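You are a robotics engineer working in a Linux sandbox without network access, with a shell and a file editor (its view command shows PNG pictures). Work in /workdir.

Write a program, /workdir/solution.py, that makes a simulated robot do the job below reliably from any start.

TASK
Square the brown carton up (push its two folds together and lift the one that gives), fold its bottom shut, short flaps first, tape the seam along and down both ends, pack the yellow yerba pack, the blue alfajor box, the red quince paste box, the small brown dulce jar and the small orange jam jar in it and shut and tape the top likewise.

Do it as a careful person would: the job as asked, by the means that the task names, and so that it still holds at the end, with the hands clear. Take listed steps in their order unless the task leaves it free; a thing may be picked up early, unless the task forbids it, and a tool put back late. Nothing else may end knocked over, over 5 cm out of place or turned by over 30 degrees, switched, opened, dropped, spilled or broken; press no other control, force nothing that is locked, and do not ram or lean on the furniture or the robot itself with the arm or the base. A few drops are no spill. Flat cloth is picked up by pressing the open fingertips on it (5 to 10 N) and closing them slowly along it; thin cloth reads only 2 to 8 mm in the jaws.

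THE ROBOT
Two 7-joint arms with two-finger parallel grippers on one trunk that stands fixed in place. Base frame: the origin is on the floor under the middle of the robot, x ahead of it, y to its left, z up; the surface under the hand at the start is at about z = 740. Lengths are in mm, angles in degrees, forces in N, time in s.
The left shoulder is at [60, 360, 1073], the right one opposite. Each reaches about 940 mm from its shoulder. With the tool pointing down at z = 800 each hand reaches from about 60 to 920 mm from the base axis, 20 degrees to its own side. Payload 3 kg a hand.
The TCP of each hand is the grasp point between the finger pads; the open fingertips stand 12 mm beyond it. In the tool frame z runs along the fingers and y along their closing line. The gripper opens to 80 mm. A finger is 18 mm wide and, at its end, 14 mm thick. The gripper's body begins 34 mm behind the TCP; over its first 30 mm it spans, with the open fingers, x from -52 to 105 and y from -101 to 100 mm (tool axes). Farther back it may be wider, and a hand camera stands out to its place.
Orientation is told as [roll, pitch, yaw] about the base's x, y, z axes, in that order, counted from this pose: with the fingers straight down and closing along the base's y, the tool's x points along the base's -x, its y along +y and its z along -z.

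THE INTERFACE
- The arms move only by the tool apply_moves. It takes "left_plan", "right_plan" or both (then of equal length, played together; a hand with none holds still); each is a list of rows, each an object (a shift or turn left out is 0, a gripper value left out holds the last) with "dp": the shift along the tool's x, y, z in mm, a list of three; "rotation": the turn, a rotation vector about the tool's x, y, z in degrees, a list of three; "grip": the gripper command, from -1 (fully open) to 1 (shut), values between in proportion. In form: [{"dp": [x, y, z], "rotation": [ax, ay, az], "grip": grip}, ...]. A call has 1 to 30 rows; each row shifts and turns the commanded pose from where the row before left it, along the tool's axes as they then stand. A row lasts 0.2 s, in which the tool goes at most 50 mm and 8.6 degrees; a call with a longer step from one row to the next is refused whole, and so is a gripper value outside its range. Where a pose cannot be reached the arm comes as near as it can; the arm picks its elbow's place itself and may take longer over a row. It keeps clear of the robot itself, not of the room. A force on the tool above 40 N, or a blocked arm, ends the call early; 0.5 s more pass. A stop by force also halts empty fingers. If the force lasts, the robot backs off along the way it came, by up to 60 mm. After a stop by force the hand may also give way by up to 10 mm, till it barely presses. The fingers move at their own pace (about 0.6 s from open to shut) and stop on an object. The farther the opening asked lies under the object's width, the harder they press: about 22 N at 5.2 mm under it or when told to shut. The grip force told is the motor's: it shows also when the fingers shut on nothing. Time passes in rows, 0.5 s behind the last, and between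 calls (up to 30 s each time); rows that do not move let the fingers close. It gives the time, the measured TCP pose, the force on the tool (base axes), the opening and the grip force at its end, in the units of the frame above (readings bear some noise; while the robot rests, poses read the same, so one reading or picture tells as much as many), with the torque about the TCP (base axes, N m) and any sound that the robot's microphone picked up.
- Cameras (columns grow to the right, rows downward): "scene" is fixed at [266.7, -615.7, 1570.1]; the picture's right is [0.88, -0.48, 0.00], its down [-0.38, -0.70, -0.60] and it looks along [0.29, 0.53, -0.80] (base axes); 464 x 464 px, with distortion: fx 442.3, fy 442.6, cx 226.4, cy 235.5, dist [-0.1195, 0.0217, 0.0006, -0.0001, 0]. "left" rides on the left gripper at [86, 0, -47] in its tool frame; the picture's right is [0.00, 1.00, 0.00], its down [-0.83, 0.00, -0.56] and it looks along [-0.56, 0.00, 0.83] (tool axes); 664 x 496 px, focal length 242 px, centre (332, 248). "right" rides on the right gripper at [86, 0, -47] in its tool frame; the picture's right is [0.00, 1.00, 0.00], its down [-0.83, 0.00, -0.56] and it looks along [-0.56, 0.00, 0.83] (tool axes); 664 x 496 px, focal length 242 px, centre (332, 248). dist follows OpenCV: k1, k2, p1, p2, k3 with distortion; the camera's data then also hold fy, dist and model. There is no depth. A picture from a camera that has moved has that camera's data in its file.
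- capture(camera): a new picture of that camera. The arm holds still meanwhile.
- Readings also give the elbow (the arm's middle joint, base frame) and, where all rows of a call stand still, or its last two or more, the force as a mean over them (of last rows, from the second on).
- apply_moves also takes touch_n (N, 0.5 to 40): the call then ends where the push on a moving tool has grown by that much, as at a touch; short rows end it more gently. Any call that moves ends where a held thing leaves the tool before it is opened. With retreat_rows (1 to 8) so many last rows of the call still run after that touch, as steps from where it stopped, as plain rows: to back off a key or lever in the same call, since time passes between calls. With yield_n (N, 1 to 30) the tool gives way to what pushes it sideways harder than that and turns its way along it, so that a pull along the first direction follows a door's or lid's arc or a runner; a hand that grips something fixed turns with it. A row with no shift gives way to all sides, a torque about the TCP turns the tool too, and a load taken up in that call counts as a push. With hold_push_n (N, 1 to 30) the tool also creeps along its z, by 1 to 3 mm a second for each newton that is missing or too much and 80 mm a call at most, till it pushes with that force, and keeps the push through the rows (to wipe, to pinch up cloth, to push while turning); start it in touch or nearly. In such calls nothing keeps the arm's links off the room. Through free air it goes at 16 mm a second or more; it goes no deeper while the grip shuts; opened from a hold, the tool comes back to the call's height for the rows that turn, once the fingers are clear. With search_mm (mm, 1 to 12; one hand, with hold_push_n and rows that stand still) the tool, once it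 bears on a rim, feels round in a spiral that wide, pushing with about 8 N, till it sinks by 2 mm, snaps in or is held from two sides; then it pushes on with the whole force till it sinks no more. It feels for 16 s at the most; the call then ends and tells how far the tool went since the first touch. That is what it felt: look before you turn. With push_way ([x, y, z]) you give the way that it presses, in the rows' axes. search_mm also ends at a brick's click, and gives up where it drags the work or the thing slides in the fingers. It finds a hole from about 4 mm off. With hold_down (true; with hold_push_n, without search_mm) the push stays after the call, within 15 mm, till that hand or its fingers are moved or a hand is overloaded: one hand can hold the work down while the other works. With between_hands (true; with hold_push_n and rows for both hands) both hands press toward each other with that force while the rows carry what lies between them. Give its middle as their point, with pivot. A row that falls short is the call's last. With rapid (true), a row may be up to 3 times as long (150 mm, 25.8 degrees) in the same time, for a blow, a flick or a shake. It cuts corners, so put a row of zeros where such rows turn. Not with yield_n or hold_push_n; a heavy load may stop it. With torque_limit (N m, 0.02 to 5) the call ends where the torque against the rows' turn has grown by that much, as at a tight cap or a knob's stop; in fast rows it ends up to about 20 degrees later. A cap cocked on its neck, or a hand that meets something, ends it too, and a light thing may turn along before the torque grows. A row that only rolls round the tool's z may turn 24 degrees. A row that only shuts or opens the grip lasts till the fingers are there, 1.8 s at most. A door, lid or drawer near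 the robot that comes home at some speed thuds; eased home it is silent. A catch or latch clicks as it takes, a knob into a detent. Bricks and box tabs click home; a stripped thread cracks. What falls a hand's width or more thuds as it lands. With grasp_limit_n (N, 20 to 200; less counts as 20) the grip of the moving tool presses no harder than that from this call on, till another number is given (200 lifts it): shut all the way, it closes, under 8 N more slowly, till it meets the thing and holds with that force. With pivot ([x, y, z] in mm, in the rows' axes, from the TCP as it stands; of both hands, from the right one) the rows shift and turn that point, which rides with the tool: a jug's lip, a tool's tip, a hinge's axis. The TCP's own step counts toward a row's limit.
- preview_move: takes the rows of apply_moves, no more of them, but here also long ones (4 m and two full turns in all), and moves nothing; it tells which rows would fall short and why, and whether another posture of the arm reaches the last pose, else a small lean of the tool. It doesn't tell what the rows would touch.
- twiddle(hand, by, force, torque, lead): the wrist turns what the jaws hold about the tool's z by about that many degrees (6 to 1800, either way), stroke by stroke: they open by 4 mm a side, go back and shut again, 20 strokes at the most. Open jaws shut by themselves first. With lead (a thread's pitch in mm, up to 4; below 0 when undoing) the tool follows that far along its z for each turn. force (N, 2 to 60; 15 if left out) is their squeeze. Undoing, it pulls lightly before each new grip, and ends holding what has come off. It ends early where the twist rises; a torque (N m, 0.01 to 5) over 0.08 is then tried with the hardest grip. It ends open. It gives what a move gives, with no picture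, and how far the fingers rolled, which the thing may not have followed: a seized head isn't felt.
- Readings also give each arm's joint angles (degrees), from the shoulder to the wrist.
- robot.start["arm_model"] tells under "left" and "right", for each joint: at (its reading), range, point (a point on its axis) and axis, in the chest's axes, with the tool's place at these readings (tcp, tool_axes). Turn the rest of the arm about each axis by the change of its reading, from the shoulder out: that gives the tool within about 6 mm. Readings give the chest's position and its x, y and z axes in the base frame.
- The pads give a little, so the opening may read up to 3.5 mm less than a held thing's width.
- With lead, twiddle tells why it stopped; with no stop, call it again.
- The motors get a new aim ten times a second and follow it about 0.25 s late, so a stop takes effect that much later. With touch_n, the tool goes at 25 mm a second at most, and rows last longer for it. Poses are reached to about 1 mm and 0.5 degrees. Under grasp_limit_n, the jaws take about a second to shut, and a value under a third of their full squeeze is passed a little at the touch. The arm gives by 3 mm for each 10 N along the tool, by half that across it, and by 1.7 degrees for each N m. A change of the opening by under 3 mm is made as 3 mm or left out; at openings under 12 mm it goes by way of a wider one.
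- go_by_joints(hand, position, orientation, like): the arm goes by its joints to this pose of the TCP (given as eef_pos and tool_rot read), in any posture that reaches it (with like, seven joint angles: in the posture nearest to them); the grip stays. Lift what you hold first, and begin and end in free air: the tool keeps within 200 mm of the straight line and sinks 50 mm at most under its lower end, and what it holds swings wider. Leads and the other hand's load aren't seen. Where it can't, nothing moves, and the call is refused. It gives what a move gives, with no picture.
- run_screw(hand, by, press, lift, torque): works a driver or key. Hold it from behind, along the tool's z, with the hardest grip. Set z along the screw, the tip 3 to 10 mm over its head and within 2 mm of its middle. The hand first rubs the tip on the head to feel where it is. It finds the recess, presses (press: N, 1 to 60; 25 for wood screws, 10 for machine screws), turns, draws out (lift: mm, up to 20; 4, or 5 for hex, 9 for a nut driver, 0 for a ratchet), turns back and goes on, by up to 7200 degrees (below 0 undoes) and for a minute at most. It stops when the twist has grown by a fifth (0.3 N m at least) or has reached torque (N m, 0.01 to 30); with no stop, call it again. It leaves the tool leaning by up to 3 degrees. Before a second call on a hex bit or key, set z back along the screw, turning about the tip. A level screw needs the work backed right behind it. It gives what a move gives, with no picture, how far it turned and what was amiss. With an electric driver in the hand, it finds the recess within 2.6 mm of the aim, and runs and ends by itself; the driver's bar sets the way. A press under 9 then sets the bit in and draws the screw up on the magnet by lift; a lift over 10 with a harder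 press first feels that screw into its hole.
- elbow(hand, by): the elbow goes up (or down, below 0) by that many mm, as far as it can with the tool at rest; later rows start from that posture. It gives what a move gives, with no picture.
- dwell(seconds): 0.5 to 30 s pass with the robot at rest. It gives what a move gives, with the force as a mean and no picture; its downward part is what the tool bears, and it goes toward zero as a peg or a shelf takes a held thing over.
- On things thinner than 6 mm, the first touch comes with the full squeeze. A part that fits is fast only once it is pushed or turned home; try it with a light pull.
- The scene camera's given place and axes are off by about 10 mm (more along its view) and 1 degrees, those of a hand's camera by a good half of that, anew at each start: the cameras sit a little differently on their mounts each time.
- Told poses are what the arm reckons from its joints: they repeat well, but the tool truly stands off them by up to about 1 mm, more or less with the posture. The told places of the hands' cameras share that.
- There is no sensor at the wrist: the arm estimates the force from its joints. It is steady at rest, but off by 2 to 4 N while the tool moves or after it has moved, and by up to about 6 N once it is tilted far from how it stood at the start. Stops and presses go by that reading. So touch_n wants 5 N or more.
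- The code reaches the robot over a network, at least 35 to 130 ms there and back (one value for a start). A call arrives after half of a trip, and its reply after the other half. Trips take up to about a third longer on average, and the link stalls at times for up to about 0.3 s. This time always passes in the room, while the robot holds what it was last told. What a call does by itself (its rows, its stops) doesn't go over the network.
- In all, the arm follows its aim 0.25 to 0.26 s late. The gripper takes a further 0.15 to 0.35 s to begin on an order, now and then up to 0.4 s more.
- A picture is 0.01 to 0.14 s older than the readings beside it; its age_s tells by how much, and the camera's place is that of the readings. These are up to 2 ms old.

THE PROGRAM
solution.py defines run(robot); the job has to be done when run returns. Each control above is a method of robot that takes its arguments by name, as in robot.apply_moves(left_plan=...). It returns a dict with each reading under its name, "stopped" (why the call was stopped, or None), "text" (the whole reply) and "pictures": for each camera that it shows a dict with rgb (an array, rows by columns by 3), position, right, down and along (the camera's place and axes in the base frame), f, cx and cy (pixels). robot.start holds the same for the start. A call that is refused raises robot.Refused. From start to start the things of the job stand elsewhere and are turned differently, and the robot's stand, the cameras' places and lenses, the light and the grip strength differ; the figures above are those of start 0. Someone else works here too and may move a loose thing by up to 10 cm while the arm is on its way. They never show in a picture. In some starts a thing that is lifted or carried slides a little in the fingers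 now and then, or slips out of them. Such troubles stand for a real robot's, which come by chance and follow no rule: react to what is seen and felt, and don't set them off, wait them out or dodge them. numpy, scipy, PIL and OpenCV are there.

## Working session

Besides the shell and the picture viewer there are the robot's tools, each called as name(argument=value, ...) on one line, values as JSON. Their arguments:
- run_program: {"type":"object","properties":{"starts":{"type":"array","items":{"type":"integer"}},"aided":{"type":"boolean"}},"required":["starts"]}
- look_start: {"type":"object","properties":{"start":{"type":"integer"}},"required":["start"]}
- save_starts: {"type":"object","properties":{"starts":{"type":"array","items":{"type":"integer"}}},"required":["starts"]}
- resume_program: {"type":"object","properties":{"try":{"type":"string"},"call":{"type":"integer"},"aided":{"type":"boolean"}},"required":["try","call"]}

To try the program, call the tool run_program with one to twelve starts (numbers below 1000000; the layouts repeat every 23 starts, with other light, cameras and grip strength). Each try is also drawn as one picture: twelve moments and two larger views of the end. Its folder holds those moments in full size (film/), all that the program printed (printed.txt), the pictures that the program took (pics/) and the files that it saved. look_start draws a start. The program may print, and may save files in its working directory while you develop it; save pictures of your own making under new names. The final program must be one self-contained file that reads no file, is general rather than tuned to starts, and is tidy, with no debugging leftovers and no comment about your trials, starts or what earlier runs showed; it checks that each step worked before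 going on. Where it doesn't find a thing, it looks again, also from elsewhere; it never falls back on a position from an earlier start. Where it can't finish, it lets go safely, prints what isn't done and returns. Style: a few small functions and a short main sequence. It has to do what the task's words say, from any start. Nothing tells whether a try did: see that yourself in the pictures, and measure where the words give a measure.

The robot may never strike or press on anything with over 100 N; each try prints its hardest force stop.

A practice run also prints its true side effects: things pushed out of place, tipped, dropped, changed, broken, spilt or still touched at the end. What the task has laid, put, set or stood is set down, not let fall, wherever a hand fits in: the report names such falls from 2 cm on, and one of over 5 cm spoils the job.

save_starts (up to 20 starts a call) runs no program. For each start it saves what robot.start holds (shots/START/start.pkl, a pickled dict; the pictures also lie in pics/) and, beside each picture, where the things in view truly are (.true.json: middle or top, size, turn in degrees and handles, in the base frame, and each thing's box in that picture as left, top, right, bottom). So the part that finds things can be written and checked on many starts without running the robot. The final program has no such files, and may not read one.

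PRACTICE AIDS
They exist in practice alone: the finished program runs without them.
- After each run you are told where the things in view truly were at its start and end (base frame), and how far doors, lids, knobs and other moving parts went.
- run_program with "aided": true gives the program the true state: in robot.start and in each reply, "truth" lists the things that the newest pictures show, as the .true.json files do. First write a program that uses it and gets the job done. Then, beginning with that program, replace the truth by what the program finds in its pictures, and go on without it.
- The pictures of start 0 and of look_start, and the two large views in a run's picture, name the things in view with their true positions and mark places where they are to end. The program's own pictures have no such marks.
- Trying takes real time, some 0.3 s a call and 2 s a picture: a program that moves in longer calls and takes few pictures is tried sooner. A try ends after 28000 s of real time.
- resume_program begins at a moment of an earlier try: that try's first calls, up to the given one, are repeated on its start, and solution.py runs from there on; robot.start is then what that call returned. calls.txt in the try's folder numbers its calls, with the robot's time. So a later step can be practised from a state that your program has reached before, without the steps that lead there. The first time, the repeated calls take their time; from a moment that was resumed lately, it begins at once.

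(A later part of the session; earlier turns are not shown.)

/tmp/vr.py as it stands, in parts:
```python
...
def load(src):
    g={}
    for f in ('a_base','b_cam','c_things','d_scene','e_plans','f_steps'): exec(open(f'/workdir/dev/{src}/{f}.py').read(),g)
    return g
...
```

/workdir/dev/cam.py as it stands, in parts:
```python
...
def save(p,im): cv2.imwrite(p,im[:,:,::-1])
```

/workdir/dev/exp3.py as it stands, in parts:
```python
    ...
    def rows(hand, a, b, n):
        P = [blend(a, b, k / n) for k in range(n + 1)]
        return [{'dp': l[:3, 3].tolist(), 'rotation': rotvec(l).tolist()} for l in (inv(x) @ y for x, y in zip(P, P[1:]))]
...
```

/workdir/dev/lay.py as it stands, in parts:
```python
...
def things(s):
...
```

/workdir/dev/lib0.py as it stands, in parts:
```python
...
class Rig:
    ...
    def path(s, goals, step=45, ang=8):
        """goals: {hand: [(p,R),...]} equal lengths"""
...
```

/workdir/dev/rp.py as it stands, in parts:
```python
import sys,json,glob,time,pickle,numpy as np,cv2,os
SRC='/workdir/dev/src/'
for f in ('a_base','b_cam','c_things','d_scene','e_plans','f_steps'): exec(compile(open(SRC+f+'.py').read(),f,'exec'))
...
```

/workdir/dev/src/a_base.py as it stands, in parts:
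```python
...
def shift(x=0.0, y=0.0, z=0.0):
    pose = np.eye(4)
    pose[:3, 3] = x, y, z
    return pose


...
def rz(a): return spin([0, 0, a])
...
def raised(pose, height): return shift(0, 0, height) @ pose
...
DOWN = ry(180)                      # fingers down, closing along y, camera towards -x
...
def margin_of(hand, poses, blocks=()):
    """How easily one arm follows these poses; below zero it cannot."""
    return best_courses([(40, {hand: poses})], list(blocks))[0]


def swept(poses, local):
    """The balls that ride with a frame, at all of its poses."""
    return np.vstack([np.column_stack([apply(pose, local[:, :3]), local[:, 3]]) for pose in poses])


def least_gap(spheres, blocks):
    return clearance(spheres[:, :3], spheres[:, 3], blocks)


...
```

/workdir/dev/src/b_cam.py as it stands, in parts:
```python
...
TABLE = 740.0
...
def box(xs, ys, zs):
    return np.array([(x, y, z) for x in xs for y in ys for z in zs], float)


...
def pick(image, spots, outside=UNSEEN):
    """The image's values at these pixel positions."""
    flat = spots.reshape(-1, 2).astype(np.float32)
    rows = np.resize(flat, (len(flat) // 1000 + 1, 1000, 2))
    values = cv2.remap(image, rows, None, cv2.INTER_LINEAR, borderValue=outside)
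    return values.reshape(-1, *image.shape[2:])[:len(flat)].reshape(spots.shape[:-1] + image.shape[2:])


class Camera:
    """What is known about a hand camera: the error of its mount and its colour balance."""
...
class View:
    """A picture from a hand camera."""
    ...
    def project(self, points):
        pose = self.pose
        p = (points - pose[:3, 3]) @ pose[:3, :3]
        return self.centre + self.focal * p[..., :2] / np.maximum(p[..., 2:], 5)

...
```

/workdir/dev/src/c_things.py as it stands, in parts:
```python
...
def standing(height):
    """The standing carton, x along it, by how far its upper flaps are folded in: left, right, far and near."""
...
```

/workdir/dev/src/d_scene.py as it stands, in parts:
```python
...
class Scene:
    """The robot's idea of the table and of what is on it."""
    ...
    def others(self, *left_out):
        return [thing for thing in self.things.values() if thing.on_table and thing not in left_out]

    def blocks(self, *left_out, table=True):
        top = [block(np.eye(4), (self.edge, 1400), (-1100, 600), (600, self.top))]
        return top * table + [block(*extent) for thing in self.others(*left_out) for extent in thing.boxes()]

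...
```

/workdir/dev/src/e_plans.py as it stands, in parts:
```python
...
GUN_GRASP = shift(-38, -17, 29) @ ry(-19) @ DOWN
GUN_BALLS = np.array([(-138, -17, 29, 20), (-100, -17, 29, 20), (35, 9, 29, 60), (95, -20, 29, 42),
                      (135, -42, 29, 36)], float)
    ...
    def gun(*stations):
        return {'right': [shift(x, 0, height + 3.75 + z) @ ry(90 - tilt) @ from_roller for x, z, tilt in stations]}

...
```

save_starts(starts=[3001,3002,3003,3004,3005,3006,3007,3008,3009,3010,3011,3012,3013,3014,3015,3016,3017,3018,3019,3020])

```text
shots/3001: start.pkl, pics/000_scene.true.json, pics/000_right.true.json, pics/000_left.true.json
shots/3002: start.pkl, pics/000_scene.true.json, pics/000_right.true.json, pics/000_left.true.json
shots/3003: start.pkl, pics/000_scene.true.json, pics/000_right.true.json, pics/000_left.true.json
shots/3004: start.pkl, pics/000_scene.true.json, pics/000_right.true.json, pics/000_left.true.json
shots/3005: start.pkl, pics/000_scene.true.json, pics/000_right.true.json, pics/000_left.true.json
shots/3006: start.pkl, pics/000_scene.true.json, pics/000_right.true.json, pics/000_left.true.json
shots/3007: start.pkl, pics/000_scene.true.json, pics/000_right.true.json, pics/000_left.true.json
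shots/3008: start.pkl, pics/000_scene.true.json, pics/000_right.true.json, pics/000_left.true.json
shots/3009: start.pkl, pics/000_scene.true.json, pics/000_right.true.json, pics/000_left.true.json
shots/3010: start.pkl, pics/000_scene.true.json, pics/000_right.true.json, pics/000_left.true.json
shots/3011: start.pkl, pics/000_scene.true.json, pics/000_right.true.json, pics/000_left.true.json
shots/3012: start.pkl, pics/000_scene.true.json, pics/000_right.true.json, pics/000_left.true.json
shots/3013: start.pkl, pics/000_scene.true.json, pics/000_right.true.json, pics/000_left.true.json
shots/3014: start.pkl, pics/000_scene.true.json, pics/000_right.true.json, pics/000_left.true.json
shots/3015: start.pkl, pics/000_scene.true.json, pics/000_right.true.json, pics/000_left.true.json
shots/3016: start.pkl, pics/000_scene.true.json, pics/000_right.true.json, pics/000_left.true.json
shots/3017: start.pkl, pics/000_scene.true.json, pics/000_right.true.json, pics/000_left.true.json
shots/3018: start.pkl, pics/000_scene.true.json, pics/000_right.true.json, pics/000_left.true.json
shots/3019: start.pkl, pics/000_scene.true.json, pics/000_right.true.json, pics/000_left.true.json
shots/3020: start.pkl, pics/000_scene.true.json, pics/000_right.true.json, pics/000_left.true.json
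```

```bash
cd /workdir/runs/103_start2020; ls pics/*.png | sort -t/ -k2 -n | tail -32 | xargs -n1 basename | tr '\n' ' '; python3 - <<'E'
from PIL import Image
import glob,os
P=sorted(glob.glob('pics/*_left.png'),key=lambda f:int(os.path.basename(f).split('_')[0]))[-18:]
W=Image.new('RGB',(1328,992))
for k,f in enumerate(P[:4]): W.paste(Image.open(f),((k%2)*664,(k//2)*496)); print(f)
W.save('/tmp/v.png')
E
```

```text
392_right.png 407_left.png 408_right.png 415_left.png 416_right.png 426_left.png 427_right.png 435_left.png 460_left.png 461_right.png 471_left.png 502_left.png 503_right.png 512_left.png 537_left.png 538_right.png 549_left.png 568_left.png 569_right.png 577_left.png 582_left.png 587_left.png 602_left.png 603_right.png 616_left.png 617_right.png 631_left.png 632_right.png 645_left.png 646_right.png 659_left.png 660_right.png pics/415_left.png
pics/426_left.png
pics/435_left.png
pics/460_left.png
```

View /tmp/v.png

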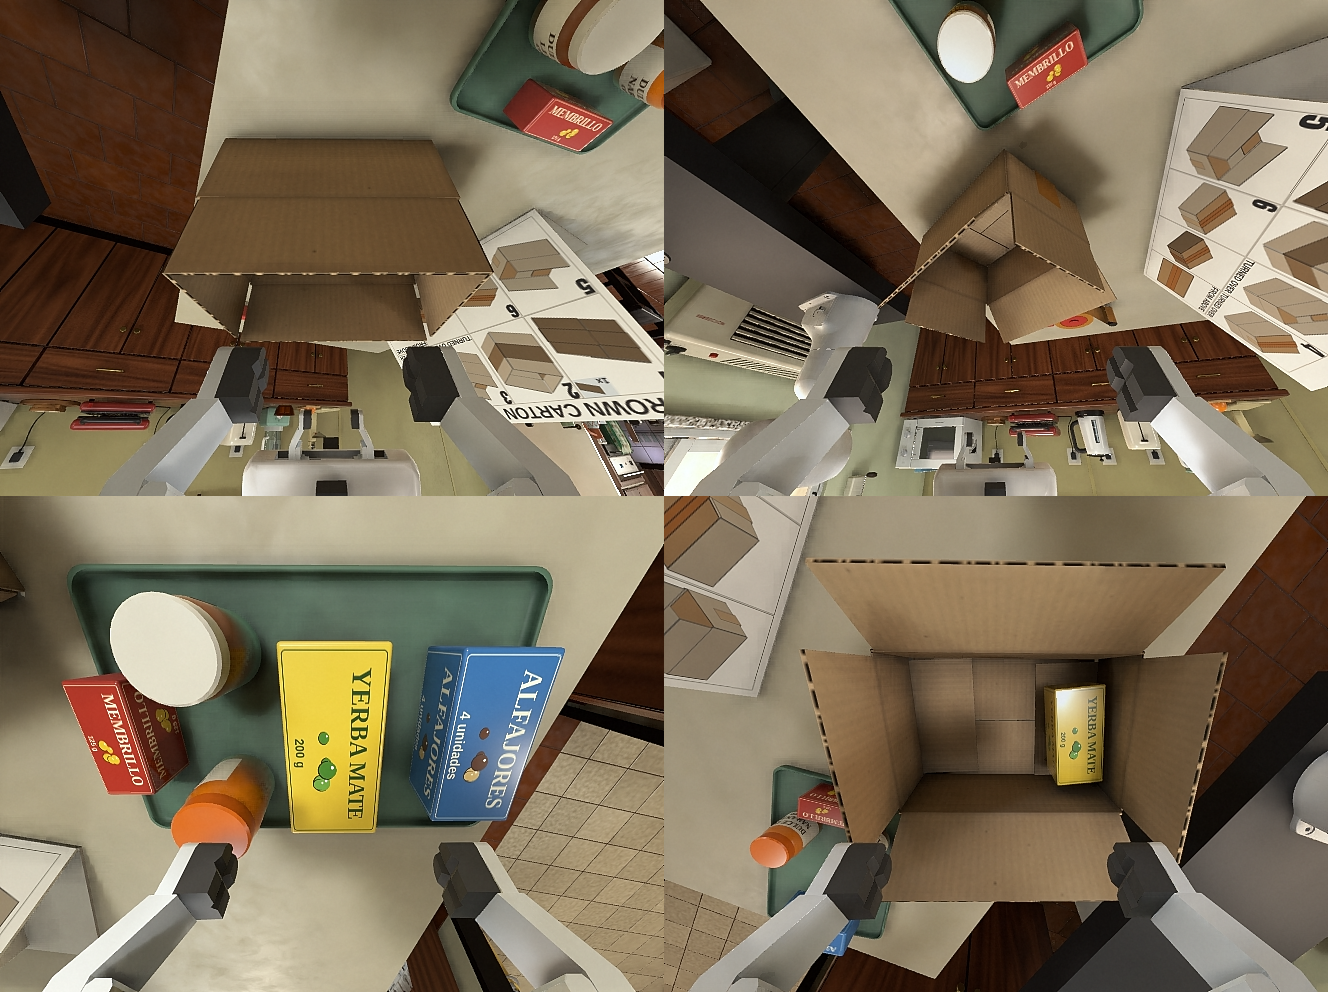

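```bash
cd /workdir/runs/103_start2020; python3 - <<'E'
from PIL import Image
W=Image.new('RGB',(1328,496))
for k,f in enumerate(('577','582','587')): W.paste(Image.open(f'pics/{f}_left.png').crop((110,0,552,496)),(k*443,0))
W.save('/tmp/v.png')
E
cd /workdir/dev; cat > cs.py <<'E'
import sys; sys.path.insert(0,'/workdir/dev')
from rp import *
top = box(range(300, 1000, 10), range(-750, 350, 10), [TABLE]); rows=[]
F=[f for f in glob.glob('/workdir/shots/*/pics/000_*t.png')]+glob.glob('/workdir/runs/10[23]_*/pics/000_*t.png')+glob.glob('/workdir/runs/09[34]_*/pics/000_*t.png')
for f in F:
    v=View(Camera(),load(f)); rgb=pick(v.smooth,v.project(top),0); rgb=rgb[rgb.min(1)>0.2]; tint=rgb/rgb[:,1:2]
    H,xe,ye=np.histogram2d(tint[:,0],tint[:,2],[np.arange(.8,1.3,.01),np.arange(.62,1.05,.01)]); H=cv2.GaussianBlur(H,(0,0),1.5); i,j=np.unravel_index(H.argmax(),H.shape)
    m=np.array([xe[i]+.005,1,ye[j]+.005]); sel=(np.abs(tint-m)<0.04).all(1)
    g=cv2.cvtColor(v.rgb,cv2.COLOR_RGB2GRAY).astype(np.float32); hp=g-cv2.GaussianBlur(g,(0,0),1.5)
    noise=np.median(np.abs(hp)); sharp=np.percentile(np.abs(hp),99)/g.mean()*100
    s=f.split('/')[3].split('start')[-1]; rows.append((s+f[-7].replace('e','L').replace('g','R'),*m[::2],np.median(rgb[sel,1]),noise,sharp,'runs' in f))
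A=np.array([r[1:] for r in rows],float); print(len(rows))
for k,n in enumerate(('red','blue','bright','noise','sharp')):
    o=np.argsort(A[:,k]); t=lambda I:' '.join(f"{rows[i][0]}{'*' if A[i,5] else ''}:{A[i,k]:.2f}" for i in I)
    print(n,t(o[:6]),'...',f'{np.median(A[:,k]):.2f}','...',t(o[-6:]))
E
python3 cs.py
```

```text
182
red 2016L*:0.94 2006L*:0.99 1032L*:1.01 3009R:1.01 3002L:1.02 1022R*:1.03 ... 1.09 ... 69L*:1.16 62R*:1.16 2005R*:1.16 2028R*:1.17 10R:1.18 2017L*:1.26
blue 2017L*:0.62 3013R:0.76 15R:0.76 2001R*:0.76 3016R:0.76 2013R*:0.76 ... 0.81 ... 2002L*:0.86 3010L:0.87 22L:0.88 1032L*:0.88 3014L:0.90 2016L*:0.93
bright 17R:0.45 1024R*:0.47 21R:0.47 1030R*:0.49 2021R*:0.49 2017L*:0.49 ... 0.63 ... 8L:0.82 3008L:0.82 2003L*:0.86 4L:0.88 3014L:0.90 2028L*:0.91
noise 7R:0.63 69R*:0.65 51R*:0.68 3020R:0.70 20R:0.71 3010R:0.75 ... 1.20 ... 3003L:2.02 60L*:2.04 3010L:2.18 10L:2.20 4L:2.22 3007L:2.42
sharp 2003R*:12.48 3002R:12.73 15R:16.54 3019L:16.70 7R:16.96 2001L*:17.68 ... 32.15 ... 2020L*:55.84 1030L*:56.06 3007L:56.75 20L:60.01 2002R*:65.32 4L:78.84
```

View /tmp/v.png

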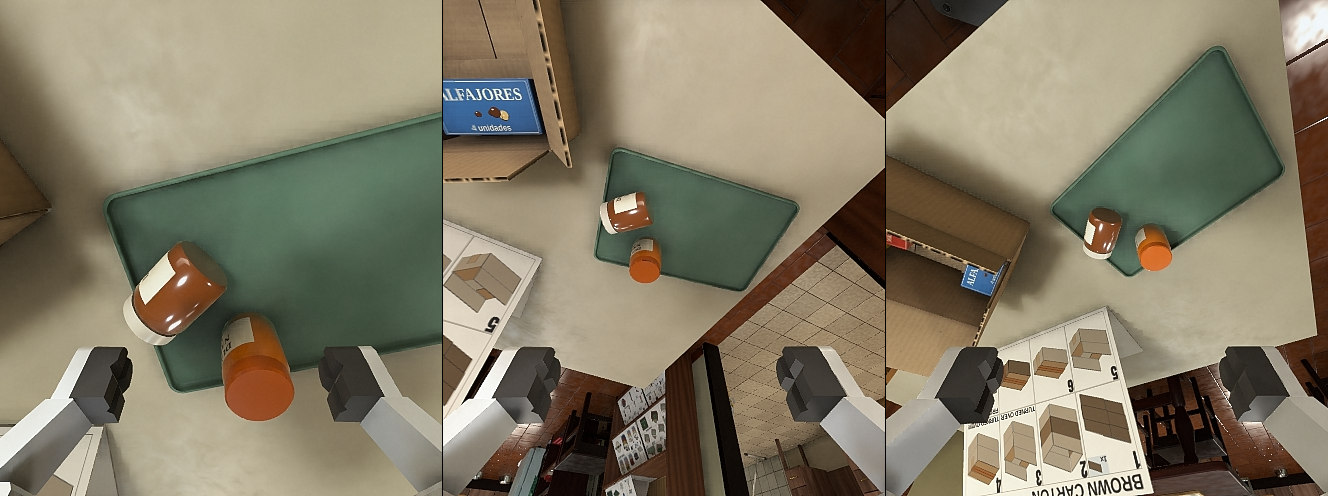

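```bash
cd /workdir/dev; export OMP_NUM_THREADS=1; cat > /tmp/g2.py <<'E'
import sys; sys.path.insert(0,'/workdir/dev')
from rp import *
S={}
for d in sorted(glob.glob('/workdir/runs/0[89]*_*/state6.pkl')):
    S[int(d.split('start')[1].split('/')[0])%23]=d
print(sorted(S))
def scenes():
    for k,d in sorted(S.items()):
        s=pickle.load(open(d,'rb')); sc=Scene(None); sc.edge=s['edge']; sc.top=TABLE
        for n,t in sc.things.items(): t.pose,t.shape=s['things'][n]; t.on_table=t.pose is not None
        sc.carton.model=standing(int(s['height'])); yield k,sc
def samples(n,seed=0):
    rng=np.random.default_rng(seed)
    for k,sc in scenes():
        home=sc.gun.pose
        for i in range(n):
            while True:
                p=shift(*(rng.normal(0,75,2)+[40,-40]))@home@rz(rng.normal(0,70))
                B=swept([p],GUN_BALLS)
                if B[:,0].min()>sc.edge+10 and least_gap(B,sc.blocks(sc.gun,table=False))>0: break
            sc.gun.pose=p; sc.gun.home=home; yield k,sc,p,home
if __name__=='__main__':
  res=[]
  for k,sc,p,home in samples(6):
    B=sc.blocks(*sc.others(sc.things['leaflet'])); grasp=p@GUN_GRASP
    def m(lift,view=True): return margin_of('right',[p@shift(-45,-17,160)@DOWN]*view+[raised(grasp,60),grasp,lift@grasp],B)
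    a=m(shift(40,-25,115)); b=max(a,m(shift(0,0,115)),m(shift(-50,30,115))); c=margin_of('right',[raised(grasp,60),grasp],B)
    res.append((a,b,c))
  res=np.array(res); print(len(res),(res>-8).mean(0)*100,(res>3).mean(0)*100)
E
python3 /tmp/g2.py
```

```text
[0, 1, 2, 3, 4, 5, 6, 7, 8, 9, 10, 11, 12, 13, 14, 15, 16, 17, 18, 19, 20, 21, 22]
138 [85.5 88.4 89.9] [85.5 88.4 89.1]
```

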